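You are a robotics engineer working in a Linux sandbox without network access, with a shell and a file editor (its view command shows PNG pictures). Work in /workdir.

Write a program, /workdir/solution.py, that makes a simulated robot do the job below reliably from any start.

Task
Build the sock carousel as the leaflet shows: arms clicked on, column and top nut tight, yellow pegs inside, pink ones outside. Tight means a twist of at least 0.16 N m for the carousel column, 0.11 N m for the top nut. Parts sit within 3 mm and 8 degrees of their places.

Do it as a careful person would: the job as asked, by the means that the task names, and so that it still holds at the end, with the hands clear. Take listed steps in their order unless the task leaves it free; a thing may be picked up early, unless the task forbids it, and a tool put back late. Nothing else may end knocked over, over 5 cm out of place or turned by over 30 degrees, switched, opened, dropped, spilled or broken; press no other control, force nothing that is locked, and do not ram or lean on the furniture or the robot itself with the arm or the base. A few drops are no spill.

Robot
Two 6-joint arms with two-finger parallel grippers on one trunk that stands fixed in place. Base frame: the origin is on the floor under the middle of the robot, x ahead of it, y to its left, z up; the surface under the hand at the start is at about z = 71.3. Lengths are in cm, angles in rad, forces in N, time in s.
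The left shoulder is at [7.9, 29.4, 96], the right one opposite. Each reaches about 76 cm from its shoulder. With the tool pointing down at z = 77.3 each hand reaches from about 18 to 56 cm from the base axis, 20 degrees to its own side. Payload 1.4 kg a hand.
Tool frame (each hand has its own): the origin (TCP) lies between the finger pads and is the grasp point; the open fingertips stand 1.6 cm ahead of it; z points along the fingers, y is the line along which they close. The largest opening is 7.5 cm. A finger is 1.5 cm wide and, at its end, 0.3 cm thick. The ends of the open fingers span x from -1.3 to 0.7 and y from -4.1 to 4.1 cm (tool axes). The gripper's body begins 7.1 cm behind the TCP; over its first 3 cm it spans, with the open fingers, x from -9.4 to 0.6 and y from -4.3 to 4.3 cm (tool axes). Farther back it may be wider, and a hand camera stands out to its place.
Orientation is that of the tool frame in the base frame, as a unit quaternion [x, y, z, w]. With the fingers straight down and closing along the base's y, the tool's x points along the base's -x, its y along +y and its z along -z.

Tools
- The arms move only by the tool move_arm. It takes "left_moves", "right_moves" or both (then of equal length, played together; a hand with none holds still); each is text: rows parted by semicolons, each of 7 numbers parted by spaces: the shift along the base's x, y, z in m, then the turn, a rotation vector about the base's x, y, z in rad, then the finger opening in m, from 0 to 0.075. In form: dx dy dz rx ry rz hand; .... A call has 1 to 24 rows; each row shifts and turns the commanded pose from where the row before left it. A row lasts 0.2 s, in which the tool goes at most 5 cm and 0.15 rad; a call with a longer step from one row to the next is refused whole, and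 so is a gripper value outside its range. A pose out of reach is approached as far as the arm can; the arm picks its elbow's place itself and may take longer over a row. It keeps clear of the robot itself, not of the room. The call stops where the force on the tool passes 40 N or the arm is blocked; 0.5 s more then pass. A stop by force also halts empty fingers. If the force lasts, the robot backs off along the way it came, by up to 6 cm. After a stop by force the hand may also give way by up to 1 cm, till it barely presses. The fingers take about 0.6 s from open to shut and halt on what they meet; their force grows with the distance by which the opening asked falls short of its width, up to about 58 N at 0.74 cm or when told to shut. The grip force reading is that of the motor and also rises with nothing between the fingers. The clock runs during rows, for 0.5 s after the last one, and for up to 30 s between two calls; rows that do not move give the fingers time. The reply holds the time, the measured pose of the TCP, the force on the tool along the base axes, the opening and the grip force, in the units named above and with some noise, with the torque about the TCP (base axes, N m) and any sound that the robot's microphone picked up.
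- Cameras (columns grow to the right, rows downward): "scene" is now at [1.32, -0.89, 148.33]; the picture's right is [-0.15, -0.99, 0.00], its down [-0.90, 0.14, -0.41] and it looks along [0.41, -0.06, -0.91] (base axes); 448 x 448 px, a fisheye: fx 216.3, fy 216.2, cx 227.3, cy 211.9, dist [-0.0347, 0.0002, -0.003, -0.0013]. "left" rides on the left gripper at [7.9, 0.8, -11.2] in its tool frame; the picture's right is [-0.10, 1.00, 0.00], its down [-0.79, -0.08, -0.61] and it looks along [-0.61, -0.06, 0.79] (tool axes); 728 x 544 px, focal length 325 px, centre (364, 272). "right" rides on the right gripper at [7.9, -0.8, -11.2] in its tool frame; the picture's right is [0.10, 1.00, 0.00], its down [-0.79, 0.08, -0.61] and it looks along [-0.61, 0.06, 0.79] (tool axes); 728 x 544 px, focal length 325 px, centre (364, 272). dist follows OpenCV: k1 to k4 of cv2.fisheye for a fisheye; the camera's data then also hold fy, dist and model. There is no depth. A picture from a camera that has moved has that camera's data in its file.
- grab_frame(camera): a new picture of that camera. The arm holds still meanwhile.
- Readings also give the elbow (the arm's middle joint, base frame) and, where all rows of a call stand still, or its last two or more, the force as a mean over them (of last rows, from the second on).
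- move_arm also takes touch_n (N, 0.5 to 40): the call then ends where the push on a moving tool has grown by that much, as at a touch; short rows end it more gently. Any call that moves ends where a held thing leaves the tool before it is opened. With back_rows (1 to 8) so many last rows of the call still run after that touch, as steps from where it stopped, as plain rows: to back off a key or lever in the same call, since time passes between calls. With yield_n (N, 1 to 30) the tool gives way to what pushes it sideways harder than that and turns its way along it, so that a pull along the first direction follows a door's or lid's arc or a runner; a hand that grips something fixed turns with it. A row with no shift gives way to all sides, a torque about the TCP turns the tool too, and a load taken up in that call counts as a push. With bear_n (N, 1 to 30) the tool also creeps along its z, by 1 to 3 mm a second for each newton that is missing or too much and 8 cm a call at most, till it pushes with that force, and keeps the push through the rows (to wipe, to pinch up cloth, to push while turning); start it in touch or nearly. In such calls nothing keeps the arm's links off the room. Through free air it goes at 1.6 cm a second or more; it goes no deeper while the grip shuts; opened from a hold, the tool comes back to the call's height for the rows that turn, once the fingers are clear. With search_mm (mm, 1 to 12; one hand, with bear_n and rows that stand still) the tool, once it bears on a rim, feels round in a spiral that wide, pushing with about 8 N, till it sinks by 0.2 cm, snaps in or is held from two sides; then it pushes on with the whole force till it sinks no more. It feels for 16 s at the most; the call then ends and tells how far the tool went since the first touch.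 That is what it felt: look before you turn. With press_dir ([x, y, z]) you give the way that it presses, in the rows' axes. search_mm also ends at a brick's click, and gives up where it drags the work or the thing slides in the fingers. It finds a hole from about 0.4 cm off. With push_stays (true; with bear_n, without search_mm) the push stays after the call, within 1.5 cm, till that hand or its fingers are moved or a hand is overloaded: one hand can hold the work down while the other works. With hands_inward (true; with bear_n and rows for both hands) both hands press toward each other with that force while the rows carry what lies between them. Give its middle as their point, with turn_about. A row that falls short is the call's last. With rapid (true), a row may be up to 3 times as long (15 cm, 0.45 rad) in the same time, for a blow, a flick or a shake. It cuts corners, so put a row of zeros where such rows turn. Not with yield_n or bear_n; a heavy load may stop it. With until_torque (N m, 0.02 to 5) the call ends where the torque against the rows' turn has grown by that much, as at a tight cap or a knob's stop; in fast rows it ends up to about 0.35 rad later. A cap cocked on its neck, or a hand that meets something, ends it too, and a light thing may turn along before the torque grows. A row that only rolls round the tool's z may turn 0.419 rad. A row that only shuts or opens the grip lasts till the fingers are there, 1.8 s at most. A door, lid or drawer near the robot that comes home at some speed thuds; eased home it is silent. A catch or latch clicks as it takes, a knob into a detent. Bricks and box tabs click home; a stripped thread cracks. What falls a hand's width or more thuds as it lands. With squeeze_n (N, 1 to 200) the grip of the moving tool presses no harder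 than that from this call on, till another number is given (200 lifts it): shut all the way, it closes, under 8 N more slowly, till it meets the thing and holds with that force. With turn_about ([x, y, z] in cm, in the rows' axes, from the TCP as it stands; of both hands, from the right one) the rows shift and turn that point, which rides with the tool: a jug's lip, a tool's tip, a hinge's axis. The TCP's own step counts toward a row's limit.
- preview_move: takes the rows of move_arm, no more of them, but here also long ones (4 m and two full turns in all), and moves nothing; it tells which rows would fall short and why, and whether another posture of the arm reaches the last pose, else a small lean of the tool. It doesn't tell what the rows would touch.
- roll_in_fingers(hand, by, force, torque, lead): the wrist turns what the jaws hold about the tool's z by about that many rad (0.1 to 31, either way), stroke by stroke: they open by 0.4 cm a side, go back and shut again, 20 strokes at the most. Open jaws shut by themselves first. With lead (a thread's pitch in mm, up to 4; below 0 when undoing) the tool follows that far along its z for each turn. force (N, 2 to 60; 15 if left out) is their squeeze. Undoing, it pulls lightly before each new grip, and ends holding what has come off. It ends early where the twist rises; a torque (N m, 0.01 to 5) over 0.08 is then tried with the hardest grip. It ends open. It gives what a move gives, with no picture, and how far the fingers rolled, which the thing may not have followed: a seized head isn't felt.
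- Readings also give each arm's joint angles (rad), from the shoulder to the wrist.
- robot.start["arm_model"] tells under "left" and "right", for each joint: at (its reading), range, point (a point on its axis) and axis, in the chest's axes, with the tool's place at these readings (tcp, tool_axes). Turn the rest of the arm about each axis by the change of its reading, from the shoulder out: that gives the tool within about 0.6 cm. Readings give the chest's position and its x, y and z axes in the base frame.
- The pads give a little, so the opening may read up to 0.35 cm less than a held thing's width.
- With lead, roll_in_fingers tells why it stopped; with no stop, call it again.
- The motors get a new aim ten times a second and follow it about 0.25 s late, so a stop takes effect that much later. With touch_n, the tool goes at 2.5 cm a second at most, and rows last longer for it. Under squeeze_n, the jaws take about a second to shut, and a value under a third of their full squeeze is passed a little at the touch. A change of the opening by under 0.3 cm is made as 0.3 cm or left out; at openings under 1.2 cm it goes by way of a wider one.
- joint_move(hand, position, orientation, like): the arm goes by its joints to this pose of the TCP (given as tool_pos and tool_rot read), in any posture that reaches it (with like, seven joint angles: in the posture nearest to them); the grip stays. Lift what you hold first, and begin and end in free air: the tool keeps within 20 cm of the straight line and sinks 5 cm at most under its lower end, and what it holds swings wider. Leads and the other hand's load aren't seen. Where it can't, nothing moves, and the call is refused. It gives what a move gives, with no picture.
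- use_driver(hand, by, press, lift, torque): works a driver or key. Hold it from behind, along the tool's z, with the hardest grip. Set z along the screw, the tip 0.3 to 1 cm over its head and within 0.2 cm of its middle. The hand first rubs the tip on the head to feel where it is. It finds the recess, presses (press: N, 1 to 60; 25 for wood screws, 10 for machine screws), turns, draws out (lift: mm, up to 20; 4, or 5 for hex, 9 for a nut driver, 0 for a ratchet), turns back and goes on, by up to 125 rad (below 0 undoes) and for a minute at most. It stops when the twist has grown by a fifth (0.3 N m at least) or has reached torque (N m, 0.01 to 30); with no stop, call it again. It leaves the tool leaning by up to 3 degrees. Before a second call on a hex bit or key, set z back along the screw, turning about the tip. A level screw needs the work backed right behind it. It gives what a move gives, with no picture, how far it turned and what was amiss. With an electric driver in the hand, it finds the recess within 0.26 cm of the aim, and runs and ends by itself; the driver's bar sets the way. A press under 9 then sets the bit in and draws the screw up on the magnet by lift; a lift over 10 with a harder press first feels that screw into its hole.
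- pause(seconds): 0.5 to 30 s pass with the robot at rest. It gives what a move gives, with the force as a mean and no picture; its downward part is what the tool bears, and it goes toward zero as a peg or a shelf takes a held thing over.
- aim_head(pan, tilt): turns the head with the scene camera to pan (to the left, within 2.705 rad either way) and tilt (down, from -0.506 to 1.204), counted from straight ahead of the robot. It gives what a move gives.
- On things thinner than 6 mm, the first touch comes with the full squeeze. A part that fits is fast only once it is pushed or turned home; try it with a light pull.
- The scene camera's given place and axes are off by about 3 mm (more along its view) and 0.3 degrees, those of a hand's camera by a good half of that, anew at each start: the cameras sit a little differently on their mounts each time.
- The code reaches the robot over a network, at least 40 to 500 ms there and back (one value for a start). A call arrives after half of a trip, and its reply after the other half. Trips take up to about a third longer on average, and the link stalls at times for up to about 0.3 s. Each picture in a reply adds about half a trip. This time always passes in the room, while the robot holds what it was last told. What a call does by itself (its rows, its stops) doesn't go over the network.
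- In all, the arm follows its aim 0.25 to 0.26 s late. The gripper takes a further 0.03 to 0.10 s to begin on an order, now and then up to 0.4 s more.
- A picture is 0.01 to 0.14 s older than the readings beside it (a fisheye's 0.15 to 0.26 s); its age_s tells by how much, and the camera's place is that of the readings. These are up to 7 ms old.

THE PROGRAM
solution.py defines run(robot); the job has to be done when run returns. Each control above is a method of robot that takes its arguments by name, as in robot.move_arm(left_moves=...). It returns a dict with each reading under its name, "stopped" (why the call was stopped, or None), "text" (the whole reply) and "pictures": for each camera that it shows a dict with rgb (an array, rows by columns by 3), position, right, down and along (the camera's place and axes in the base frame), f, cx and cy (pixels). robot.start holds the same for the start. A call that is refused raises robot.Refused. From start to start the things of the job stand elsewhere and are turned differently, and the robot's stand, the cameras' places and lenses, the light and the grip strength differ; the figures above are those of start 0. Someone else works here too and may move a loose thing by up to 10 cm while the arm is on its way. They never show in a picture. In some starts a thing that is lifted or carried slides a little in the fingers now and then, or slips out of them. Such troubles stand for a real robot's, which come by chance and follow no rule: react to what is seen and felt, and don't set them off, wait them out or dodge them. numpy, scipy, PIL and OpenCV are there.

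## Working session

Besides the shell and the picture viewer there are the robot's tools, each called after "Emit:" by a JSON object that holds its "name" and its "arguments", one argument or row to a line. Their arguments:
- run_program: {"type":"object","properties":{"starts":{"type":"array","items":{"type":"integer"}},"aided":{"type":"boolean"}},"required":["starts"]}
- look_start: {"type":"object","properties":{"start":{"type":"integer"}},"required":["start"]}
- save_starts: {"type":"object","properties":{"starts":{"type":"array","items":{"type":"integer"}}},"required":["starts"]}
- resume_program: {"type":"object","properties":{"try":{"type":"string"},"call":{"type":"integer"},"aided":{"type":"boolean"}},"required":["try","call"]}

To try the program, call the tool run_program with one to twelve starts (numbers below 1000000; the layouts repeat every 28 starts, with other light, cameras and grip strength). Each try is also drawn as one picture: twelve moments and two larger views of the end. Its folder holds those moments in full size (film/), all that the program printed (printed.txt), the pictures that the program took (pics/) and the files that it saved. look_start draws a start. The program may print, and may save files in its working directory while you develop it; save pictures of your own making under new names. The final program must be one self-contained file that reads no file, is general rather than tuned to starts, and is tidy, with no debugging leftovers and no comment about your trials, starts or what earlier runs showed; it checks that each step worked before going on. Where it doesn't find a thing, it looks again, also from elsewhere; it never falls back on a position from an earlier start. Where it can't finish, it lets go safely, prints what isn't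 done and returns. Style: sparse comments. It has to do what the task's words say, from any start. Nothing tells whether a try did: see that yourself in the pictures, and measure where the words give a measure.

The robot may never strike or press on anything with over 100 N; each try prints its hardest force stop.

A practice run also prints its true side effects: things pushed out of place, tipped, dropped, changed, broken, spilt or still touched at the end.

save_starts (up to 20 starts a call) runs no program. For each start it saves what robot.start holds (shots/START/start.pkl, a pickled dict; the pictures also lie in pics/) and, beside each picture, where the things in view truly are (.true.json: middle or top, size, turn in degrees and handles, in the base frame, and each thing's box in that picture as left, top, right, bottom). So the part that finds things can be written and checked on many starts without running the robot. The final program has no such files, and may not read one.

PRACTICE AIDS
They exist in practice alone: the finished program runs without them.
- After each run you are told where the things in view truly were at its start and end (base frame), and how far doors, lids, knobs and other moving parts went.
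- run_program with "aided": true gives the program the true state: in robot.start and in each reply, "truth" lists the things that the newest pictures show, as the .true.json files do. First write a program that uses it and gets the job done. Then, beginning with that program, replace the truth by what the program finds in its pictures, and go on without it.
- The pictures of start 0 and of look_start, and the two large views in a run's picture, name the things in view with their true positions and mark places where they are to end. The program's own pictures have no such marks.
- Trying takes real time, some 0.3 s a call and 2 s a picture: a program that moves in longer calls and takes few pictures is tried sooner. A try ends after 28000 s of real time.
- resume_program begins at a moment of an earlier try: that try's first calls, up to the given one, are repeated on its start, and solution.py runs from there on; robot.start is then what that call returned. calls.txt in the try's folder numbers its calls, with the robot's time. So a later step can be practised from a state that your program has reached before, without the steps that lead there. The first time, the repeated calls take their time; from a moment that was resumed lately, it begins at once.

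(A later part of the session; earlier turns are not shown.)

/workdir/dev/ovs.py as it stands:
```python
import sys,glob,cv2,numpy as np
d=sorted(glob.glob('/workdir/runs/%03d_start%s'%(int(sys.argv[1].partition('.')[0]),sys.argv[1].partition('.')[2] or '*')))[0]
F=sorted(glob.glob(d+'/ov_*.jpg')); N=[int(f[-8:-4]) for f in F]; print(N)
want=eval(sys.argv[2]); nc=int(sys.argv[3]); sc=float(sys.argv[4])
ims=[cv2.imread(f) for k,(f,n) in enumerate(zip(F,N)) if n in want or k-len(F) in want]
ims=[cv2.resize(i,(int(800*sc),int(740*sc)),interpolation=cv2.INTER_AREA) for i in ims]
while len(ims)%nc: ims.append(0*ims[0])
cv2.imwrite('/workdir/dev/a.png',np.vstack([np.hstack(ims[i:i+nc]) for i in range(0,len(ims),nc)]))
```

```bash
cd /workdir && cat dev/src/f_hand.py; sed -n 60,180p dev/src/b_shapes.py
```

```text
# ---------------------------------------------------------------- moving a hand

FRICTION = np.array([0.0075, 0.019, 0.011, 0.0095, 0.0125, 0.0125])
STIFFNESS = np.array([70, 70, 60, 10, 10, 10])
PLAY = np.array([0.003, 0.003, 0.002, 0.002, 0.003, 0.003])
SCATTER = np.array([0.0018, 0.004, 0.0035, 0.003, 0.002, 0.0015])
SHOULDER = np.eye(6)[1]
JOINT_SETS = np.array(list(np.ndindex((2,) * 6)))[1:]


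def jacobian(joints):
    """How each joint moves the tool, in cm and rad."""
    frames = chain(joints)
    axes = np.stack([frame[..., :3, :3] @ axis for frame, axis in zip(frames, AXES)], -2)
    arms = np.stack([frames[-1][..., :3, 3] - frame[..., :3, 3] for frame in frames[:-1]], -2)
    return np.swapaxes(np.concatenate([np.cross(axes, arms), axes], -1), -1, -2)


def bend(joints, force):
    """The lead with which the soft joints make the tool press with this force."""
    return np.asarray(force) / 100 @ jacobian(joints)[..., :3, :] / STIFFNESS


@dataclass
class Load:
    """A part in the fingers; seat is its pose in the tool frame, taken is that pose as of the pick or the last slip."""
    kind: Kind
    seat: np.ndarray
    taken: np.ndarray
    width: float
    move: Move

    @property
    def points(self):
        return carry(self.seat, cloud(self.kind.shape, 0.8))


class Hand(Linkage):
    """One arm in motion. Its joints stop short of their aim, so the aim runs ahead by a lead for each direction."""

    def __init__(self, robot, name):
        super().__init__(name, robot.start)
        self.robot, self.told, self.anchored, self.heard = robot, WIDE, False, ''
        self.reading, self.gears = np.zeros(6), np.zeros(6)
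        self.load, self.last_held, self.failures = None, np.full(3, -100.0), []
        self.note(robot.start)
        self.aim = self.reading
        self.leads = self.usual_leads = np.array([-FRICTION, FRICTION])

    def note(self, reply):
        self.reply = reply
        self.heard += str(reply.get('heard') or '')
        self.read(self.from_reading(reply[self.name + '_joint angles']), read_pose(reply, self.name))
        self.width = reply[self.name + '_gripper_width']
        self.force = np.array(reply.get(self.name + '_mean force', reply[self.name + '_wrist_force']))
        self.torque = np.array(reply[self.name + '_torque'])
        if self.load:
            self.last_held = self.here[:3, 3]

    def read(self, joints, tool):
        """Joins the rounded readings of the joints and of the tool, and follows the play in the gears."""
        scale = np.array([1 / 0.006] * 3 + [1 / 0.0006] * 3)
        rows = np.vstack([jacobian(joints) * scale[:, None], np.eye(6) / 0.0006])
        joints = joints + np.linalg.lstsq(rows, np.r_[gap(tool, self.read_tool(joints)) * scale, np.zeros(6)], None)[0]
        self.gears, self.reading = (self.gears + (joints - self.reading) / PLAY).clip(-1, 1), joints

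    @property
    def joints(self):
        return self.reading + self.errors[24:] * self.gears

    @property
    def here(self):
        return self.tool(self.joints)

    def look(self):
        shot = self.robot.grab_frame(camera=self.name)['pictures'][self.name]
        self.read(self.reading, camera_pose(shot) @ inverse(self.mount))
        return self.develop(shot)

    def develop(self, shot):
        camera = self.here @ self.lens()
        grey = shot['rgb'][470:530, 280:460].reshape(-1, 3).mean(0)
        picture = Picture(shot['rgb'], camera, shot['f'], (shot['cx'] - 0.5, shot['cy'] - 0.5), grey)
        picture.view = View(self, self.reading, self.gears, camera)
        picture.cover_hand(self.here, self.width)
        return picture

    def send(self, aims, opening=None, **options):
        """Plays the aims as rows; tells whether all of them ran."""
        if np.isnan(aims).any():
            raise Trouble('the %s hand does not reach so far' % self.name)
        self.told = self.told if opening is None else min(opening, WIDE)
        while len(aims):
            stops = np.vstack([self.aim, aims])
            tools = self.read_tool(stops)
            steps = gap(tools[1:], tools[:-1]) / (3 if options.get('rapid') else 1)
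            counts = np.maximum(length(steps[:, :3]) / 4.5, length(steps[:, 3:]) / 0.14).astype(int) + 2
            aims = np.vstack([np.linspace(a, b, count)[1:] for a, b, count in zip(stops, stops[1:], counts)])
            batch, aims = np.vstack([self.aim, aims[:24]]), aims[24:]
            tools = self.read_tool(batch)
            rows = gap(tools[1:], tools[:-1]) * [0.01, 0.01, 0.01, 1, 1, 1]
            text = '; '.join(' '.join('%.6f' % value for value in (*row, self.told / 100)) for row in rows)
            self.aim = batch[-1]
            self.note(self.robot.move_arm(**{self.name + '_moves': text}, **options))
            if self.reply['stopped']:
                self.aim, self.anchored = self.reading, False
                return False
            if 'out of reach' in self.reply['text']:
                self.anchor()
        return True

    def lead_along(self, path, slack=0.0015):
        aims, aim, at = [], self.joints + (self.aim - self.joints).clip(*self.leads), self.joints
        for stop in path:
            moves = np.abs(stop - at) > slack
            aim = np.where(moves, stop + np.where(stop > at, self.leads[1], self.leads[0]), aim)
            at = np.where(moves, stop, at)
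            aims.append(aim)
        return np.array(aims)

    def follow(self, path, push=0.0, opening=None, way=-Z, **options):
        """Takes the tool along a path of joints, pressing along way with push; the fingers move first."""
        aims = np.clip(self.lead_along(path) + bend(path, push * way), self.low, self.high)
        if opening is not None and abs(min(opening, WIDE) - self.told) > 0.05:
            aims = np.vstack([self.aim, aims])
        return self.send(aims, opening, **options)

    def paced(self, start, end, pace):
        tools = self.read_tool(np.linspace(start, end, 9))
        steps = gap(tools[1:], tools[:-1])
        count = 8 * max(length(steps[:, :3]).max() / pace, length(steps[:, 3:]).max() / (0.03 * pace + 0.005))
        return np.linspace(start, end, int(count) + 2)[1:]

    def swing(self, *stops, pace=4.0, **options):
        stops = [self.joints, *stops]
        return self.follow(np.vstack([self.paced(a, b, pace) for a, b in zip(stops, stops[1:])]), **options)

    def line(self, target, pace):
        """Joints that take the tool straight toward target, as far as the arm reaches."""
        start = self.tool(self.joints)
        step = gap(target, start)
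        count = int(max(length(step[:3]) / pace, length(step[3:]) / 0.12)) + 1
        path = self.joints_for(nudge(start, np.outer(np.arange(count + 1) / count, step)))
        path = path[np.cumprod(self.leeway(path) > -0.02) > 0]
        return path[1:] if len(path) > 1 else self.joints[None]

    def slide(self, target, pace=1.5, **options):
        return self.follow(self.line(target, pace), **options)

    def lift(self, height, pace=1.5):
        """Straight up as far as the arm reaches, and the rest by the shoulder."""
        path = self.line(shifted(self.here, height * Z), pace)
        rest = (height + (self.here - self.tool(path[-1]))[2, 3]) / self.slopes(UPRIGHT)[2, 1]
        self.follow(np.vstack([path, self.paced(path[-1], path[-1] + rest * SHOULDER, pace)]))

    def stay(self, rows, opening=None, **options):
        return self.send(np.tile(self.aim, (rows, 1)), opening, **options)

    def relax(self):
        """Takes the strain off the joints, so that nothing springs when the fingers open."""
        self.send(np.tile(self.joints + self.leads.mean(0), (2, 1)))

    def step_to(self, goal, least=0.0015):
        """A short step in free air, from which the leads are learnt. No aim stays where its joint is about to slip."""
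        start, goal = self.joints, goal.clip(self.low + FRICTION, self.high - FRICTION)
        aims = self.lead_along(np.vstack([self.paced(start, goal, 0.8), goal, goal]), least)
        rest = goal + (aims[-1] - goal).clip(*(self.leads + np.outer([0.4, -0.4], FRICTION)))
        if not self.send(np.vstack([aims, rest]).clip(self.low, self.high)):
            raise Trouble('the %s hand has met something' % self.name)
        if 'out of reach' not in self.reply['text']:
            sent, moved = (np.outer([-1, 1], end - start) > least for end in (goal, self.joints))
            leads = self.leads + 0.6 * (goal - self.joints).clip(-0.01, 0.01) * sent
            self.leads = leads.clip(np.outer([-1.4, 0.6], FRICTION) - 0.007, np.outer([-0.6, 1.4], FRICTION) + 0.007)
            self.usual_leads = self.usual_leads + 0.12 * (self.leads - self.usual_leads) * (sent & moved)

    def settle(self, target, within=0.1, tries=4):
        goal = self.line(target, 2.0)[-1]
        for _ in range(tries):
            miss = gap(self.tool(goal), self.here)
            if length(miss[:3]) + 4 * length(miss[3:]) > within + 0.02:
                self.step_to(goal)

    def slopes(self, tip):
        """How each joint moves a frame that rides on the tool."""
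        return lever(self.here[:3, :3] @ tip[:3, 3]) @ both(self.base(self.errors)[:3, :3]) @ jacobian(self.joints)

    def miss(self, tip, rim, hover, weights):
        """How far tip is from hovering over rim so that the shoulder alone lowers it in, weighted along rim's axes."""
        way = self.slopes(tip)[:3, 1] / self.slopes(tip)[2, 1]
        weight = weights @ both(rim[:3, :3]).T
        weight[:, 2] -= weight[:, :2] @ way[:2] * bool(hover)
        return weight @ gap(shifted(rim, hover * way), self.here @ tip), weight @ self.slopes(tip)

    def trim(self, *aim, tries=4):
        """Takes out the miss with those joints that do it most exactly."""
        for _ in range(tries):
            miss, slopes = self.miss(*aim)
            if length(miss) < 0.8:
                break
            steps = np.linalg.pinv(slopes * JOINT_SETS[:, None]) @ miss
            left = ((steps @ slopes.T - miss) ** 2).sum(1) + JOINT_SETS @ (length(slopes.T) * SCATTER) ** 2
            self.step_to(self.joints + steps[left.argmin()], 1e-4)

    def dip(self, tip, depth):
        """Lowers tip by the shoulder alone."""
        self.follow(self.joints - np.outer([0.5, 1, 1], depth / self.slopes(tip)[2, 1] * SHOULDER))

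    def land(self, target):
        """Lowers the tool through target step by step until the load bears on something; gives its height over target."""
        for height in np.arange((self.here - target)[2, 3] - 0.3, -1.3, -0.3):
            before = self.here
            self.slide(shifted(target, height * Z))
            trace('   land', height, (self.here - target)[2, 3], self.force)
            if (before - self.here)[2, 3] < 0.12 and (self.here - target)[2, 3] > height + 0.35 * (height > 0.1):
                break
        self.relax()
        return (self.here - target)[2, 3]

    def points(self):
        return hand_points(self.width, self.load.points) if self.load else hand_points(self.width)

    def holds(self):
        return bool(self.load) and -0.5 < self.width - self.load.width < 0.35

    def check_load(self):
        if not self.holds():
            raise Trouble('the %s is not held properly' % self.load.kind.name)

    def anchor(self):
        """Makes the aim known again after the robot has moved it by itself."""
        tool = self.read_tool(self.reading)
        self.aim, self.anchored = self.reading, False
        with suppress(self.robot.Refused):
            self.note(self.robot.joint_move(hand=self.name, position=list(tool[:3, 3]), like=list(self.to_reading(self.aim)),
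                                            orientation=list(Rotation.from_matrix(tool[:3, :3]).as_quat())))
            self.anchored = True

    def edges(self, eye, step):
        """Points on the edges seen from eye, with the edges' directions."""
        sight = eye - (self.start + self.end) / 2
        a, b = (sight * self.face_a).sum(1) > 0, (sight * self.face_b).sum(1) > 0
        shown = np.flatnonzero((a != b) | (self.crease & a & b))
        span = self.end[shown] - self.start[shown]
        count = np.maximum(1, np.round(length(span) / step - 1)).astype(int)
        index = np.repeat(np.arange(len(shown)), count)
        share = (np.arange(len(index)) - (np.cumsum(count) - count)[index] + 1) / (count[index] + 1)
        points = self.start[shown][index] + span[index] * share[:, None]
        free = ~self.hides(points, eye)
        return points[free], unit(span)[index][free], np.minimum(1, length(span) / count / step)[index][free]

    def on_table(self, frame):
        return shifted(frame, (TABLE - carry(frame, self.corners)[:, 2].min()) * Z)


FOOT_TOP, STUD_TOP = 2.2, 3.6
COLLAR_TOP, SPINDLE_TOP, COLUMN_TOP = 8.5, 10.75, 11.9
HUB_TOP, PIN_TOP, PIN_RADIUS = 1.2, 2.1, 1.95
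ARM_TOP, ARM_END, PIN_HOLE = 1.0, 4.9, -4.05
PEG_HOLES = {'yellow': 0.0, 'pink': 3.7}
PEG_NECK, PEG_TOP = 4.0, 5.3
NUT_TOP = 2.0
BLOCK_FLOOR = 0.6


def foot_shape():
    return (Shape().solid(ring(6.6, 0, 64), ring(6.6, 1.18, 64), ring(6.4, 1.38, 64), ring(2, FOOT_TOP, 64))
            .solid(ring(0.38, FOOT_TOP, 12), ring(0.38, STUD_TOP - 0.1, 12), ring(0.28, STUD_TOP, 12)))


def column_shape():
    return (Shape().solid(ring(1.7, 0), ring(1.7, 0.5), ring(1.31, 0.9))
            .solid(ring(1.31, 0.9), ring(1.3, 7.87))
            .solid(ring(1.6, 7.87), ring(1.6, COLLAR_TOP))
            .solid(ring(0.5, COLLAR_TOP, 16), ring(0.5, SPINDLE_TOP - 0.2, 16), ring(0.33, SPINDLE_TOP, 16))
            .solid(ring(0.28, SPINDLE_TOP, 12), ring(0.28, COLUMN_TOP, 12)))


def pins_shape(shape, shown):
    for x, y, _ in ring(PIN_RADIUS, 0, 4):
        shape.solid(oblong(0.4, 0.4, HUB_TOP, x, y), oblong(0.4, 0.4, PIN_TOP - 0.1, x, y),
                    oblong(0.3, 0.3, PIN_TOP, x, y), creases=[1] * shown, outline=shown)
    return shape


def disc_shape():
    return (Shape().solid(ring(2.84, 0, 48), ring(2.9, 0.06, 48), ring(2.9, HUB_TOP - 0.06, 48), ring(2.84, HUB_TOP, 48))
            .hole(ring(0.53, HUB_TOP, 16)).hole(ring(0.53, 0, 16), -Z))


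def arm_shape():
    shape = Shape().solid(oblong(ARM_END, 0.9, 0), oblong(ARM_END, 0.9, ARM_TOP), creases=[1], outline=False)
    shape.hole(oblong(0.43, 0.43, ARM_TOP, PIN_HOLE))
    for x in PEG_HOLES.values():
        shape.hole(oblong(0.66, 0.46, ARM_TOP, x))
    return shape


def nut_shape():
    return (Shape().solid(ring(2.56, 0, 48), ring(2.6, 0.04, 48), ring(2.6, 0.37, 48), ring(2.56, 0.41, 48))
            .solid(ring(1.5, 0.41), ring(1.5, NUT_TOP - 0.2), ring(1.32, NUT_TOP)))


def rounded_box(half, radius, z):
    """The level outlines of a box with rounded edges whose middle is at height z."""
    polar, around = np.radians(np.mgrid[15:180:30, 15:360:30])
    ball = np.sin(polar)[..., None] * outward(around) - np.cos(polar)[..., None] * Z
    return radius * ball + np.sign(ball) * np.subtract(half, radius) + z * Z


def peg_shape():
    return (Shape().solid(oblong(0.26, 0.37, 0), oblong(0.59, 0.38, 0.66), oblong(0.59, 0.38, PEG_NECK + 0.02))
            .solid(*rounded_box((1.0, 0.7, 0.65), 0.21, (PEG_NECK + PEG_TOP) / 2)))


@dataclass(eq=False)
class Kind:
    """fold: its symmetry about z. rests: the ways it lies on a table, each with the yaws to try and a handicap.
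    perches: rough tilts in which it may lie on, or lean against, something else."""
    name: str
    colour: str
    count: int
    shape: Shape
    fold: int
    rests: list
    perches: np.ndarray = ()

    def __post_init__(self):
        self.shape.colour = self.colour

    def like(self, frame, model):
        """The same pose, turned by the part's symmetry to lie nearest to model."""
        local = frame[:3, :3].T @ model[:3, :3]
        angle = np.arctan2(local[1, 0] - local[0, 1], local[0, 0] + local[1, 1])
        return frame @ about(Z, angle - wrap(angle, 2 * PI / self.fold) if self.fold else angle)


def yaws(count, span):
    return np.arange(count) * span / count


UPRIGHT = np.eye(4)
PEG_RESTS = [(UPRIGHT, yaws(12, PI), 0), (about(X, PI / 2 - 0.07), yaws(24, 2 * PI), 0.04),
             (about(Y, PI / 2 - 0.115), yaws(24, 2 * PI), 0.06)]
PEG_PERCHES = [about(axis, tilt) for axis in (X, Y) for tilt in (0.4, 0.8, 1.15, 1.5, 1.9)]
FOOT = Kind('foot', 'teal', 1, foot_shape(), 0, [(UPRIGHT, [0], 0)])
COLUMN = Kind('column', 'white', 1, column_shape(), 0,
              [(about(Y, PI / 2 + 0.01), yaws(36, 2 * PI), 0), (UPRIGHT, [0], 0)], about(Y, [1.33, 1.58, 1.83]))
HUB = Kind('hub', 'teal', 1, pins_shape(disc_shape(), False), 0, [(UPRIGHT, [0], 0)], [UPRIGHT])
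DISC, PINS = disc_shape(), pins_shape(Shape(), True)
ARM = Kind('arm', 'white', 4, arm_shape(), 1, [(UPRIGHT, yaws(48, 2 * PI), 0)], about(Y, [-0.22, 0, 0.22]))
NUT = Kind('nut', 'teal', 1, nut_shape(), 0, [(UPRIGHT, [0], 0)], [UPRIGHT])
PEGS = {colour: Kind(colour + ' peg', colour, 4, peg_shape(), 2, PEG_RESTS, PEG_PERCHES) for colour in PEG_HOLES}
BLOCK = Kind('peg block', 'wood', 1, Shape().solid(oblong(4.5, 9, 0), oblong(4.5, 9, 2.4), creases=[1]), 2,
             [(UPRIGHT, yaws(30, PI), 0)])
KINDS = [FOOT, COLUMN, HUB, ARM, NUT, *PEGS.values(), BLOCK]
```

```bash
cd /workdir && awk -F'[][]' '$2>=296 && $2<=330' runs/061_start52/trace.txt | cut -c1-220 | head -50; ls runs/061_start52 | tr '\n' ' '
```

```text
[296] push 6 [ 1.3 -0.7 11.8] 
[297] push 12 [ 0.7 -0.1 19.2] snap
   [299] met 0.81/113 0.93/452 dz 0.10 spun [-0.   -0.04  0.05] [  -1.4    1.2 -133.3] [(47.0, 2)] SKEW seen 0.5 true 1 ERR arm lean 10 along -0.16 prior -0.22 lat 0.02
[299] skew [ 0.49  0.23 -0.76  0.  ]
[299] seated [-1.4 -0.7  1.4] [([31.6, 21.9, 86.3], -42.0, 2, 85.6)]
   [303] met 0.86/65 0.90/457 dz 0.02 spun [-0.04  0.06  0.13] [   0.5    0.7 -133. ] [(47.0, 0)] 
[303] inspect arm 1 0.03 met 0.93 124.00 colour 0.93 1.00
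[303] spin -1.05
   [305] met 0.69/30 0.92/417 dz 0.04 spun [-0.04  0.05  0.16] [   0.6    1.1 -132.9] [(47.0, 0)] 
   [310] met 0.56/6 0.83/241 dz -0.00 spun [-0.2  -0.11  0.09] [  0.5  -0.2 -97.6] [(-7.0, 0)] 
[310] spin 1.05
   [312] met 0.30/24 0.69/371 dz 0.01 spun [-0.2  -0.11  0.09] [ -1.2  -2.9 -98.2] [(-7.0, 0)] 
   [317] met 0.42/18 0.71/340 dz 0.00 spun [-0.   -0.23  0.09] [ -1.2  -4.7 -44.4] [(47.0, 0)] 
[317] TROUBLE no hand can put the arm in its place
[319] TROUBLE no hand can put the arm in its place
[319] TROUBLE no hand can put the arm in its place
[319] TROUBLE no hand can put the arm in its place
[319] TROUBLE no hand can put the arm in its place
[319] TROUBLE no hand can put the arm in its place
[319] TROUBLE no hand can put the arm in its place
[319] TROUBLE no hand can put the arm in its place
[319] TROUBLE no hand can put the arm in its place
[319] TROUBLE no hand can put the arm in its place
[319] TROUBLE no hand can put the arm in its place
[319] TROUBLE no hand can put the arm in its place
[319] TROUBLE no hand can put the arm in its place
[319] TROUBLE no hand can put the arm in its place
calls.txt film.png ov_0076.jpg ov_0078.jpg ov_0084.jpg ov_0087.jpg ov_0089.jpg ov_0095.jpg ov_0097.jpg ov_0131.jpg ov_0189.jpg ov_0191.jpg ov_0197.jpg ov_0199.jpg ov_0213.jpg ov_0222.jpg ov_0224.jpg ov_0230.jpg ov_0232.jpg ov_0236.jpg ov_0240.jpg ov_0242.jpg ov_0247.jpg ov_0257.jpg ov_0259.jpg ov_0265.jpg ov_0267.jpg ov_0269.jpg ov_0273.jpg ov_0277.jpg ov_0286.jpg ov_0288.jpg ov_0293.jpg ov_0295.jpg ov_0299.jpg ov_0303.jpg ov_0305.jpg ov_0310.jpg ov_0312.jpg ov_0317.jpg printed.txt solution.py state_160.pkl state_180.pkl state_213.pkl state_240.pkl state_277.pkl state_303.pkl state_43.pkl state_66.pkl state_95.pkl trace.txt 
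```

```bash
cd /workdir && dev/py dev/ovs.py 61.52 "[305,310,312,317]" 2 0.8 >/dev/null; cat runs/061_start52/printed.txt | tail -30 | cut -c1-200
```

```text
Trying again: no hand can put the arm in its place
Trying again: no hand can put the arm in its place
Trying again: no hand can put the arm in its place
Trying again: no hand can put the arm in its place
Trying again: no hand can put the arm in its place
Trying again: no hand can put the arm in its place
Trying again: no hand can put the arm in its place
Trying again: no hand can put the arm in its place
Trying again: no hand can put the arm in its place
Trying again: no hand can put the arm in its place
Trying again: no hand can put the arm in its place
Trying again: no hand can put the arm in its place
Trying again: no hand can put the arm in its place
Trying again: no hand can put the arm in its place
Traceback (most recent call last):
  File "solution.py", line 2843, in run
    W.build()
    ~~~~~~~^^
  File "solution.py", line 2645, in build
    if self.attempt(self.next_step):
       ~~~~~~~~~~~~^^^^^^^^^^^^^^^^
  File "solution.py", line 2614, in attempt
    raise Trouble('too many setbacks')
<run_path>.Trouble: too many setbacks
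```

View /workdir/dev/a.png

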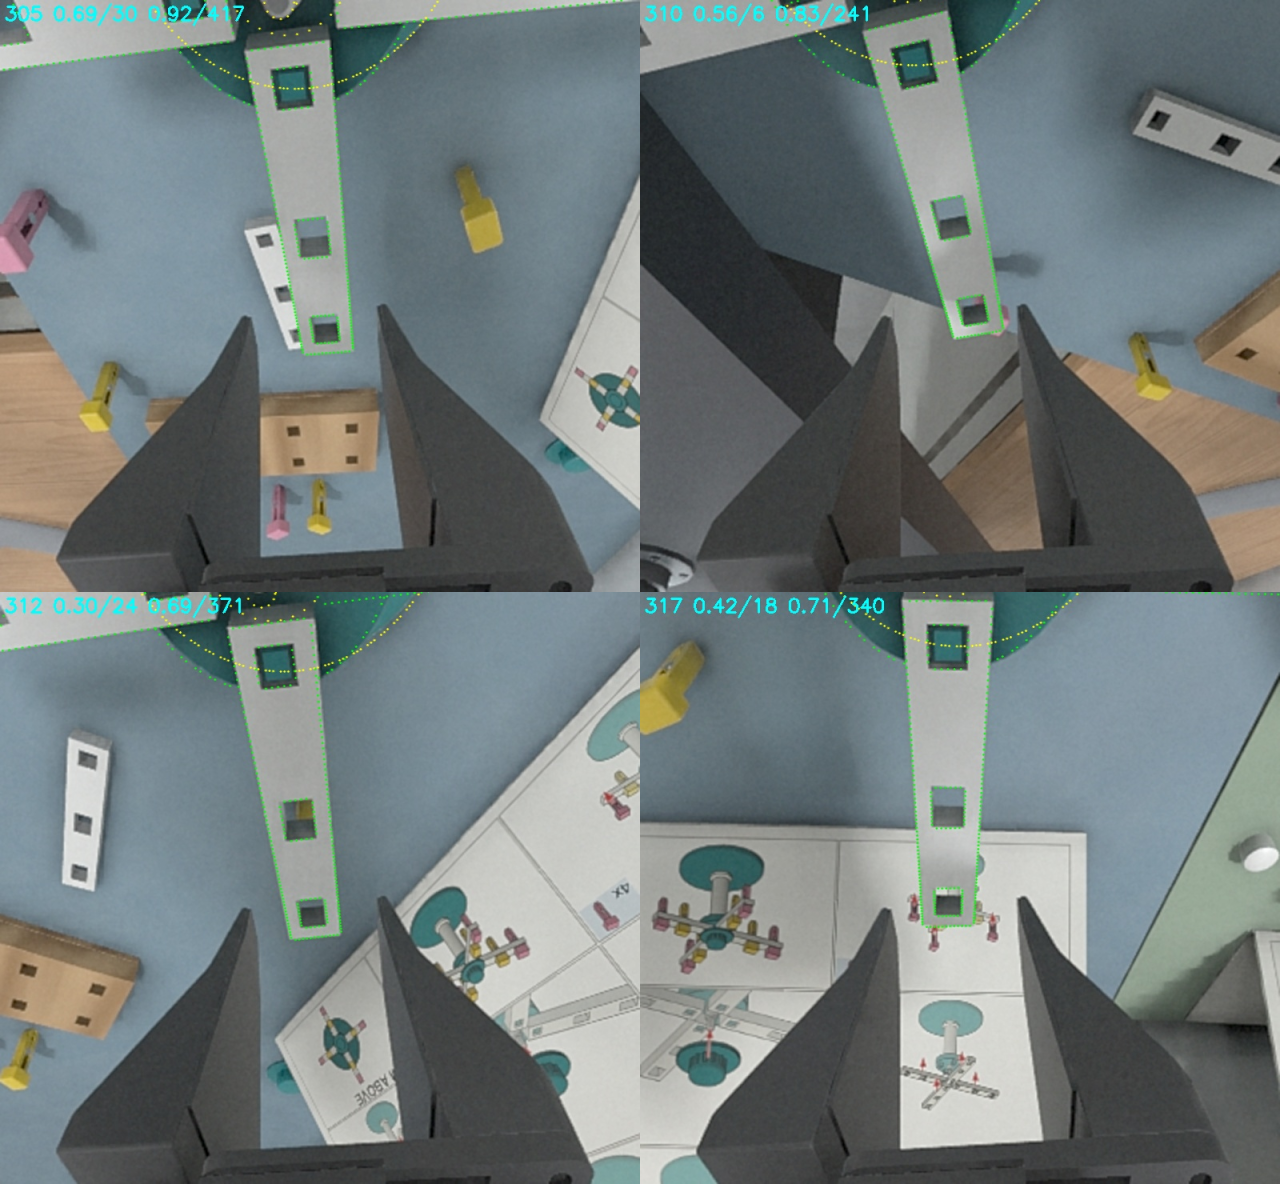

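```bash
cd /workdir && awk -F'[][]' '$2>=186 && $2<=300' runs/061_start48/trace.txt | grep -v "miss\|land" | cut -c1-200 | head -90; cat runs/061_start48/calls.txt | sed -n 198,216p | cut -c1-200
```

```text
[186]    held 0.91 44.39 [ 0.33 -0.04  1.97]
   [186] met 0.90/200 dz 0.11 spun [0. 0. 0.] [0. 0. 0.] [(106.0, 0)]  ERR hub lean 30 along -0.08 prior -0.19 lat 0.03
[192]    held 0.86 44.39 [ 0.33 -0.05  1.98]
   [192] met 0.91/199 dz 0.08 spun [0. 0. 0.] [0. 0. 0.] [(111.0, 0)]  ERR hub lean 30 along -0.16 prior -0.28 lat 0.01
[193] dip 0.84 [-0.6  0.   2.7] [([32.1, 23.9, 88.3], 111.0, 3, 87.1)]
   [194] met 0.87/190 dz 0.04 spun [0. 0. 0.] [0. 0. 0.] [(111.0, 3)]  ERR hub lean 30 along -0.17 prior -0.30 lat 0.04
[194] sunk 0.76 [-0.04  0.01  0.03] [-0.26  0.13 -0.76]
[198] seated [-0.4  1.3  2.5] [([32.4, 23.7, 88.0], 111.0, 1, 86.9)]
   [202] met 0.76/66 0.85/154 dz 0.01 spun [-0.12  0.02  0.05] [-0.  -0.  12.2] [(102.0, 0)] 
[202] inspect hub 0 -0.05 met 0.85 62.75 colour 0.98 0.91
[202] move arm 2.53 left [0.35] [0.06] [1.8] 0 [41.81  3.45 74.49]
[204] confirm arm 0.99 108.00 1.00 1.00 [-0.01  0.03  0.05  0.    0.    0.  ] [ 0. -0. -0.]
[206] confirm arm 0.99 126.00 1.00 1.00 [-0.01  0.08 -0.1   0.   -0.    0.  ] [ 0.1 -0.1 -0.1]
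[209] TROUBLE the arm is not held properly
[211] move arm 2.72 left [0.] [0.] [1.8] 0 [43.24  4.27 74.5 ]
[213] confirm arm 0.99 114.00 0.99 1.00 [ 0.03  0.13 -0.03  0.    0.    0.  ] [ 0.01 -0.01 -0.02]
[216] confirm arm 0.99 138.00 0.99 1.00 [ 0.01 -0.07 -0.    0.    0.   -0.  ] [ 0. -0. -0.]
[221]    held 0.85 39.00 [-4.01 -0.09  1.78]
   [221] met 0.88/66 0.78/146 dz -0.01 spun [-0.    0.02  0.01] [-0.   0.  12.1] [(102.0, 0)] SKEW seen -0.8 true 0 ERR arm lean 0 along -0.05 prior -0.11 lat 0.09
[223]    held 0.81 38.00 [-4.02 -0.09  1.79]
   [223] met 0.86/109 0.75/136 dz -0.04 spun [-0.    0.02  0.03] [-0.   0.  12.2] [(102.0, 0)] SKEW seen -0.1 true 0 ERR arm lean 0 along -0.05 prior -0.12 lat 0.06
[227]    held 0.77 38.00 [-4.02 -0.08  1.79]
   [227] met 0.81/106 0.77/135 dz -0.05 spun [-0.01  0.02  0.04] [-0.  -0.  12.1] [(102.0, 0)] SKEW seen -0.8 true 0 ERR arm lean 0 along -0.10 prior -0.17 lat 0.09
[228] dip 0.88 [-0.7  1.1  2. ] [([37.9, 25.1, 86.3], 12.0, 179, 85.7)]
   [229] met 0.81/121 0.75/130 dz -0.06 spun [ 0.04 -0.02  0.04] [ 0.  0. 12.] [(102.0, 1)] SKEW seen -0.6 true 0 ERR arm lean 0 along -0.08 prior -0.15 lat 0.06
[229] sunk 0.82 [-0.02 -0.    0.04] [-0.13  0.04 -0.82]
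[229] square [ 0.    0.    0.   -0.46 -2.27  1.5 ] [-0.7  1.1  2. ]
   [232] met 0.83/119 0.69/127 dz -0.09 spun [ 0.05 -0.02  0.08] [-0.   0.  13.2] [(103.0, 1)] SKEW seen -1.5 true -1 ERR arm lean 0 along -0.05 prior -0.12 lat 0.06
[232] square [ 0.    0.    0.   -0.41 -2.49  1.62] [0.1 0.9 1.3]
[233] push 6 [-1.4 -0.9  7.2] 
[234] push 12 [ 1.1  0.2 18.6] 
[235] push 17 [ 1.8  1.  22.9] 
[236] push 22 [ 1.7  1.4 24.9] 
[237] push 27 [-0.5  0.4 29.3] 
[238] push 32 [ 1.9  1.5 31.9] 
[239] TROUBLE the arm does not click
[242]    held 0.97 42.00 [-3.99 -0.07  1.94]
[249] set down [([41.3, 8.3, 74.5], -30.0, 180, 74.0)]
[253] move arm 2.86 left [0.35] [0.06] [1.8] None [41.95  8.09 74.5 ]
[255] confirm arm 0.99 108.00 1.00 1.00 [-0.06 -0.07  0.02  0.    0.   -0.  ] [ 0.01 -0.01 -0.01]
[257] confirm arm 0.99 126.00 1.00 1.00 [-0.06  0.08 -0.05 -0.   -0.    0.  ] [ 0.06 -0.04 -0.05]
[262]    held 0.97 85.00 [-3.31  0.01  3.34]
[269] set down [([41.6, 8.0, 74.6], 0.0, 179, 74.0)]
[273] move arm 2.52 left [0.35] [0.06] [1.8] 0 [42.23  7.81 74.5 ]
[275] confirm arm 0.99 110.00 0.99 1.00 [ 0.05  0.03  0.08 -0.    0.   -0.  ] [ 0. -0. -0.]
[277] confirm arm 0.99 126.00 1.00 1.00 [-0.07  0.1  -0.1  -0.   -0.    0.  ] [ 0.14 -0.   -0.1 ]
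[282]    held 0.87 82.00 [-3.26 -0.04  3.22]
   [282] met 0.80/107 0.82/157 dz -0.05 spun [-0.02 -0.01  0.05] [ 0.  -0.  12.4] [(102.0, 0)] SKEW seen 1.1 true 1 ERR arm lean 20 along -0.16 prior -0.20 lat 0.04
[284]    held 0.84 82.00 [-3.27 -0.04  3.22]
   [284] met 0.83/127 0.77/143 dz -0.02 spun [-0.    0.02  0.03] [-0.  -0.  12.3] [(102.0, 0)] SKEW seen 0.0 true 0 ERR arm lean 20 along -0.13 prior -0.17 lat 0.06
[287]    held 0.88 82.00 [-3.27 -0.04  3.22]
   [287] met 0.76/124 0.76/137 dz -0.02 spun [-0.01  0.03  0.03] [-0.  -0.  12.2] [(102.0, 0)] SKEW seen -0.2 true 0 ERR arm lean 20 along -0.23 prior -0.28 lat 0.09
[288] dip 0.07 [-4.1 -0.1  8. ] [([38.1, 25.1, 87.2], 12.0, 179, 86.6)]
   [289] met 0.76/132 0.80/135 dz -0.03 spun [0.03 0.02 0.01] [-0.   0.  12.2] [(102.0, 0)] SKEW seen -0.3 true 0 ERR arm lean 20 along -0.15 prior -0.19 lat 0.06
[289] sunk -0.01 [-0.04 -0.01  0.03] [-0.07 -0.03  0.01]
[291]    held 0.93 82.00 [-3.27 -0.04  3.23]
   [291] met 0.76/123 0.79/143 dz -0.01 spun [-0.01  0.03  0.03] [-0. -0. 12.] [(102.0, 0)] SKEW seen -0.2 true 0 ERR arm lean 20 along -0.19 prior -0.25 lat 0.07
[296]    held 0.95 83.00 [-3.28 -0.04  3.24]
   [296] met 0.83/126 0.78/137 dz 0.02 spun [0.01 0.02 0.01] [-0. -0. 12.] [(102.0, 0)] SKEW seen -2.7 true -3 ERR arm lean 20 along -0.13 prior -0.19 lat 0.08
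198 352.4 s move_arm
199 353.6 s move_arm
200 354.6 s move_arm
201 355.8 s move_arm
202 355.9 s grab_frame
203 359.0 s move_arm
204 359.1 s grab_frame
205 362.0 s move_arm
206 362.1 s grab_frame
207 363.6 s move_arm
208 364.6 s move_arm
209 366.0 s move_arm
210 367.3 s move_arm
211 367.4 s grab_frame
212 370.6 s move_arm
213 370.7 s grab_frame
214 373.7 s move_arm
215 375.1 s move_arm
216 375.2 s grab_frame
```

```bash
cd /workdir && awk -F'[][]' '$2>=862' runs/061_start49/trace.txt | grep -v "miss\|land" | cut -c1-190 | head -90
```

```text
   [863] met 0.81/124 0.72/199 dz -0.05 spun [-0.03 -0.05  0.03] [ -0.1  -0.1 -90.1] [(-90.0, 0)] 
[863] move pink peg 10.28 right [1.05] [5.55] [1.98] 0 [ 73.24 -15.96  76.65]
[868] confirm pink peg 0.86 55.36 0.85 1.00 [-0.23  0.17 -0.02 -0.   -0.   -0.  ] [-0.  0.  0.]
[871] confirm pink peg 0.91 76.27 0.85 1.00 [ 0.21  0.16 -0.07 -0.    0.   -0.  ] [ 0.35 -0.08 -0.07]
[876]    held 0.79 72.37 [ 4.35 -0.22  3.62]
[876]    arm 0.93 94.00 [-0.1   0.01  0.05  0.01 -0.    0.03]
   [876] met 0.82/66 0.90/166 0.93/94 dz -0.09 spun [ 0.04 -0.05 -0.01] [ -0.   -0.  -90.1] [(-90.0, 0)]  ERR pink lean 60 along 0.08 prior -0.08 lat 0.06
[878]    held 0.86 71.38 [ 4.38 -0.2   3.5 ]
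[878]    arm 0.93 97.00 [-0.   -0.    0.   -0.01 -0.   -0.02]
   [878] met 0.85/71 0.87/179 0.93/97 dz -0.04 spun [ 0.01 -0.05 -0.  ] [  0.2   0.1 -90.2] [(-90.0, 0)]  ERR pink lean 60 along -0.05 prior -0.15 lat 0.07
[883]    held 0.83 71.39 [ 4.42 -0.16  3.44]
[883]    arm 0.84 90.00 [ 0.    0.01  0.    0.   -0.    0.  ]
   [883] met 0.87/74 0.80/176 0.84/90 dz -0.04 spun [-0.01 -0.05 -0.01] [  0.1   0.  -90.1] [(-90.0, 0)]  ERR pink lean 60 along -0.08 prior -0.14 lat 0.02
[886]    held 0.75 72.37 [ 4.35 -0.14  3.64]
[886]    arm 0.88 95.00 [ 0.    0.01  0.    0.   -0.    0.  ]
   [886] met 0.92/76 0.83/181 0.88/95 dz 0.02 spun [ 0.04 -0.02 -0.02] [  0.3  -0.  -90. ] [(-90.0, 0)]  ERR pink lean 60 along -0.02 prior -0.19 lat 0.08
[889]    held 0.81 71.99 [ 4.38 -0.12  3.5 ]
[889]    arm 0.87 94.00 [-0.02  0.01  0.01  0.01 -0.    0.03]
   [889] met 0.89/72 0.80/181 0.87/94 dz 0.02 spun [ 0.02 -0.03 -0.02] [  0.2   0.1 -90. ] [(-90.0, 0)]  ERR pink lean 60 along -0.07 prior -0.16 lat 0.04
[892] dip 0.57 [-0.7 -0.7  2.5] [([38.1, 10.8, 85.5], 90.0, 0, 82.9), ([38.2, 7.2, 89.0], -90.0, 1, 86.4)]
[893]    arm 0.90 84.00 [0.   0.01 0.   0.01 0.   0.03]
   [893] met 0.91/88 0.82/172 0.90/84 dz -0.06 spun [ 0.   -0.04  0.  ] [  0.8   0.5 -90.2] [(-90.0, 1)]  ERR pink lean 60 along 0.00 prior -0.09 lat 0.02
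[893] sunk 0.37 [-0.05 -0.    0.02] [ 0.02  0.   -0.37]
[894] press 6 3.31 [-0.9  2.1  7.6] [([38.2, 7.1, 88.9], -90.0, 2, 86.2)] [([38.0, 16.8, 82.1], 68.0, 0, 76.2)]
[895] press 6 3.06 [-2.  -3.4 12.3] [([38.3, 7.1, 88.7], -90.0, 2, 86.0)] [([38.0, 16.8, 82.1], 68.0, 0, 76.2)]
[896] press 6 3.01 [-2.9 -1.7 12.8] [([38.5, 7.1, 88.7], -90.0, 3, 86.0)] [([38.0, 16.8, 82.1], 68.0, 0, 76.2)]
[897] press 9 2.22 [-1.1 -2.3 13.1] [([38.5, 7.1, 87.9], -90.0, 2, 85.2)] [([38.0, 16.8, 82.1], 68.0, 0, 76.2)]
[898] press 9 1.69 [-2.  -1.7 14. ] [([38.6, 7.1, 87.4], -90.0, 2, 84.7)] [([38.0, 16.8, 82.1], 68.0, 0, 76.2)]
[899] press 9 1.25 [-1.  -2.6 13.1] [([38.7, 7.1, 86.9], -90.0, 3, 84.2)] [([38.0, 16.8, 82.1], 68.0, 0, 76.2)]
[900] press 9 1.16 [-1.3 -2.4 14.7] [([38.7, 7.1, 86.9], -90.0, 3, 84.2)] [([38.0, 16.8, 82.1], 68.0, 0, 76.2)]
[901] press 12 1.04 [-1.6 -3.6 17.8] [([38.7, 7.1, 86.8], -90.0, 3, 84.1)] [([38.0, 16.8, 82.1], 68.0, 0, 76.2)]
[902] press 15 0.92 [-3.3 -7.2 21.4] [([38.8, 7.2, 86.8], -90.0, 3, 84.0)] [([38.0, 16.8, 82.1], 68.0, 0, 76.2)]
[904] press 18 1.33 [-1.6 -2.3  4.2] [([38.8, 7.2, 86.9], -90.0, 3, 84.2)] [([38.0, 16.8, 82.1], 68.0, 0, 76.2)]
[905] seated [-0.2 -0.9  2.5] [([38.8, 7.2, 86.9], -90.0, 3, 84.2)]
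   [909] met 0.88/66 0.61/224 dz -0.09 spun [-0.   -0.01  0.02] [  0.    0.1 -85.3] [(-86.0, 0)] 
[909]    arm 0.83 57.00 [-0.03  0.33  0.    0.01 -0.01  0.04]
[909] inspect pink peg 0 1.51 met 0.40 51.13 colour 0.63 0.77
   [911] met 0.94/161 0.62/302 dz -0.08 spun [-0.   -0.03  0.01] [ -0.1  -0.1 -86.2] [(-86.0, 0)] 
[911]    arm 0.86 40.00 [ 0.  0.  0.  0. -0.  0.]
[911] inspect pink peg 0 1.45 met 0.87 43.89 colour 0.94 0.80
[916]    arm 0.83 46.00 [-0.01  0.16  0.01  0.01 -0.    0.01]
   [916] met 0.39/22 0.78/119 0.83/46 dz 0.01 spun [-0.   -0.03  0.01] [ -0.1   0.2 -85.6] [(-86.0, 0)] 
[919] press 6 1.04 [ 0.3 -0.3 11.9] [([38.7, 7.2, 86.8], -88.0, 6, 84.0)] [([38.0, 16.8, 82.1], 68.0, 0, 76.2)]
[920] press 6 0.92 [ 1.  -0.6 16.9] [([38.7, 7.2, 86.7], -88.0, 6, 83.9)] [([38.0, 16.8, 82.1], 68.0, 0, 76.2)]
[921] press 9 0.73 [ 0.2 -0.1 20.8] [([38.8, 7.2, 86.6], -86.0, 7, 83.8)] [([38.0, 16.8, 82.1], 68.0, 0, 76.2)]
[922] press 12 0.51 [-1.1  0.3 23.9] [([38.8, 7.2, 86.5], -86.0, 7, 83.8)] [([38.0, 16.8, 82.1], 68.0, 0, 76.2)]
[923] press 15 0.16 [-0.7 -2.1 27.3] [([38.9, 7.2, 86.5], -86.0, 7, 83.7)] [([38.0, 16.8, 82.1], 68.0, 0, 76.2)]
[924] press 15 0.03 [-0.4  0.3 27. ] [([38.9, 7.2, 86.5], -85.0, 7, 83.7)] [([38.0, 16.8, 82.1], 68.0, 0, 76.2)]
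   [928] met 0.00/0 0.57/114 dz 0.00 spun [-0.   -0.03  0.01] [ -0.1   0.2 -85.6] [(-84.0, 0)] 
[928]    arm 0.82 33.00 [ 0.07  0.01  0.05 -0.01  0.    0.02]
[928] inspect pink peg 0 0.98 met 0.50 40.36 colour 0.92 0.71
   [930] met 0.90/71 0.67/267 dz -0.02 spun [ 0.03 -0.01  0.03] [ -0.6  -0.3 -84.9] [(-84.0, 0)] 
[930]    arm 0.93 44.00 [-0.03  0.33  0.01 -0.   -0.01  0.01]
[930] inspect pink peg 0 1.05 met 0.68 40.28 colour 0.90 0.75
[932]    arm 0.88 51.00 [-0.03  0.33 -0.02 -0.    0.    0.  ]
   [932] met 0.90/33 0.86/105 0.88/51 dz -0.01 spun [ 0.03 -0.04  0.01] [ -1.1  -0.3 -84.2] [(-84.0, 0)] 
[934] press 6 0.64 [ 0.2 -2.8 12.5] [([38.9, 7.2, 86.6], -85.0, 8, 83.8)] [([38.0, 16.8, 82.1], 68.0, 0, 76.2)]
[935] press 6 0.42 [ 0.9 -1.2 17. ] [([39.0, 7.2, 86.5], -85.0, 8, 83.7)] [([38.0, 16.8, 82.1], 68.0, 0, 76.2)]
[936] press 9 -0.06 [-0.1 -1.  16.5] [([39.1, 7.2, 86.0], -85.0, 8, 83.3)] [([38.0, 16.8, 82.1], 68.0, 0, 76.2)]
[937] press 9 -0.29 [-0.3 -0.9 18.8] [([39.2, 7.2, 85.8], -84.0, 7, 83.0)] [([38.0, 16.8, 82.1], 68.0, 0, 76.2)]
   [943] met 0.00/0 0.51/160 dz 0.00 spun [ 0.03 -0.04  0.01] [ -1.1  -0.3 -84.2] [(-84.0, 0)] 
[943]    arm 0.83 39.00 [-0.06  0.67  0.02  0.02  0.    0.02]
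[943] inspect pink peg 0 2.26 met 0.39 55.32 colour 0.34 0.84
   [947] met 0.92/131 0.65/330 dz -0.01 spun [-0.    0.01  0.05] [  0.    0.1 -83.9] [(-84.0, 0)] 
[947]    arm 0.94 48.00 [ 0.01  0.04 -0.01 -0.    0.    0.  ]
[947] inspect pink peg 0 0.29 met 0.54 43.13 colour 0.89 0.81
   [952] met 0.93/166 0.61/326 dz -0.01 spun [ 0.07  0.01 -0.  ] [ -0.1  -0.2 -84.2] [(-84.0, 0)] 
[952] inspect nut 0 -0.01 met 0.89 81.25 colour 0.99 0.99
[952]    arm 0.86 27.00 [-0.01  0.17  0.02  0.   -0.   -0.  ]
[952] inspect yellow peg 2 -0.02 met 0.90 28.78 colour 0.89 0.58
[952]    arm 0.89 47.00 [ 0.    0.01 -0.   -0.    0.    0.  ]
[952] inspect yellow peg 0 0.01 met 0.89 44.65 colour 0.92 0.60
[952]    arm 0.94 40.00 [ 0.33  0.02  0.01  0.01 -0.02 -0.03]
[952] inspect yellow peg 3 0.05 met 0.52 45.60 colour 0.80 0.60
[952]    arm 0.84 30.00 [ 0.32  0.05 -0.01  0.    0.02  0.03]
[952] inspect yellow peg 1 0.02 met 0.70 27.79 colour 0.91 0.56
[952]    arm 0.86 27.00 [-0.01  0.17  0.02  0.   -0.   -0.  ]
[952] inspect pink peg 2 -0.00 met 0.84 24.48 colour 0.88 0.40
[952]    arm 0.82 27.00 [ 0. -0.  0.  0.  0. -0.]
[952] inspect pink peg 1 0.01 met 0.86 29.48 colour 0.94 0.60
[952]    arm 0.94 40.00 [ 0.33  0.03  0.01  0.01 -0.02 -0.03]
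[952] inspect pink peg 3 0.00 met 0.60 45.45 colour 0.94 0.60
[952]    arm 0.90 40.00 [-0.03  0.33 -0.01 -0.02  0.   -0.02]
[952] inspect pink peg 0 0.28 met 0.25 47.23 colour 0.84 0.83
   [957] met 0.00/0 0.61/72 dz 0.00 spun [ 0.07  0.01 -0.  ] [ -0.3   0.5 -83.1] [(-84.0, 0)] 
[957]    arm 0.75 25.00 [ 0.01  0.38 -0.01 -0.01 -0.01 -0.02]
[957] inspect pink peg 0 0.92 met 0.42 42.86 colour 0.80 0.74
   [962] met 0.82/139 0.65/188 dz 0.06 spun [ 0.06 -0.01 -0.  ] [  0.2  -0.2 -84.5] [(-84.0, 0)] 
[962]    arm 0.85 35.00 [ 0.    0.   -0.01 -0.   -0.01 -0.  ]
[962] inspect pink peg 0 0.47 met 0.58 41.29 colour 0.88 0.78
```

```bash
cd /workdir && awk -F'[][]' '$2>=963' runs/061_start49/trace.txt | grep -v "miss\|land" | cut -c1-190 | head -40; dev/py dev/ovs.py 61.49 "[909,911,930,947,962,952]" 3 0.6 >/dev/null
```

```text
[967]    arm 0.88 51.00 [-0.03  0.33 -0.01  0.    0.    0.  ]
   [967] met 0.78/40 0.82/110 0.88/51 dz -0.01 spun [ 0.02 -0.02  0.02] [ -0.9  -0.5 -83.8] [(-84.0, 0)] 
[969] press 6 -0.26 [ 1.9 -2.7 12.5] [([39.1, 7.2, 85.8], -84.0, 8, 83.0)] [([38.0, 16.8, 82.1], 68.0, 0, 76.2)]
[970] press 6 -0.41 [ 0.6 -2.1 17.2] [([39.2, 7.2, 85.7], -84.0, 7, 82.9)] [([38.0, 16.8, 82.1], 68.0, 0, 76.2)]
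   [977] met 0.90/131 0.61/289 dz 0.05 spun [ 0.02  0.   -0.  ] [ -0.2   0.1 -83.1] [(-83.0, 0)] 
[977]    arm 0.92 40.00 [-0.16 -0.01 -0.02 -0.   -0.   -0.01]
[977] inspect pink peg 0 0.52 met 0.46 40.67 colour 0.88 0.74
   [979] met 0.82/106 0.59/208 dz 0.02 spun [ 0.04  0.01 -0.01] [ -0.2   0.5 -82.5] [(-83.0, 0)] 
[979]    arm 0.89 45.00 [-0.41 -0.05  0.01  0.    0.   -0.  ]
[979] inspect pink peg 0 0.67 met 0.50 43.33 colour 0.80 0.77
[984]    arm 0.89 50.00 [-0.03  0.33 -0.03  0.    0.01  0.  ]
   [984] met 0.78/42 0.84/108 0.89/50 dz 0.00 spun [ 0.03 -0.    0.  ] [ -0.7  -0.5 -83.2] [(-83.0, 0)] 
[988] press 6 -0.28 [ 1.  -2.2 11.4] [([39.2, 7.2, 85.7], -84.0, 8, 83.0)] [([38.0, 16.8, 82.1], 68.0, 0, 76.2)]
[989] press 6 -0.31 [ 0.8 -1.7 10.9] [([39.3, 7.2, 85.7], -84.0, 8, 83.0)] [([38.0, 16.8, 82.1], 68.0, 0, 76.2)]
   [996] met 0.93/145 0.61/315 dz 0.01 spun [0.04 0.   0.  ] [ -0.1   0.  -83.3] [(-83.0, 0)] 
[996]    arm 0.90 44.00 [-0.01  0.02 -0.01 -0.    0.    0.  ]
[996] inspect pink peg 0 0.19 met 0.40 41.20 colour 0.85 0.48
```

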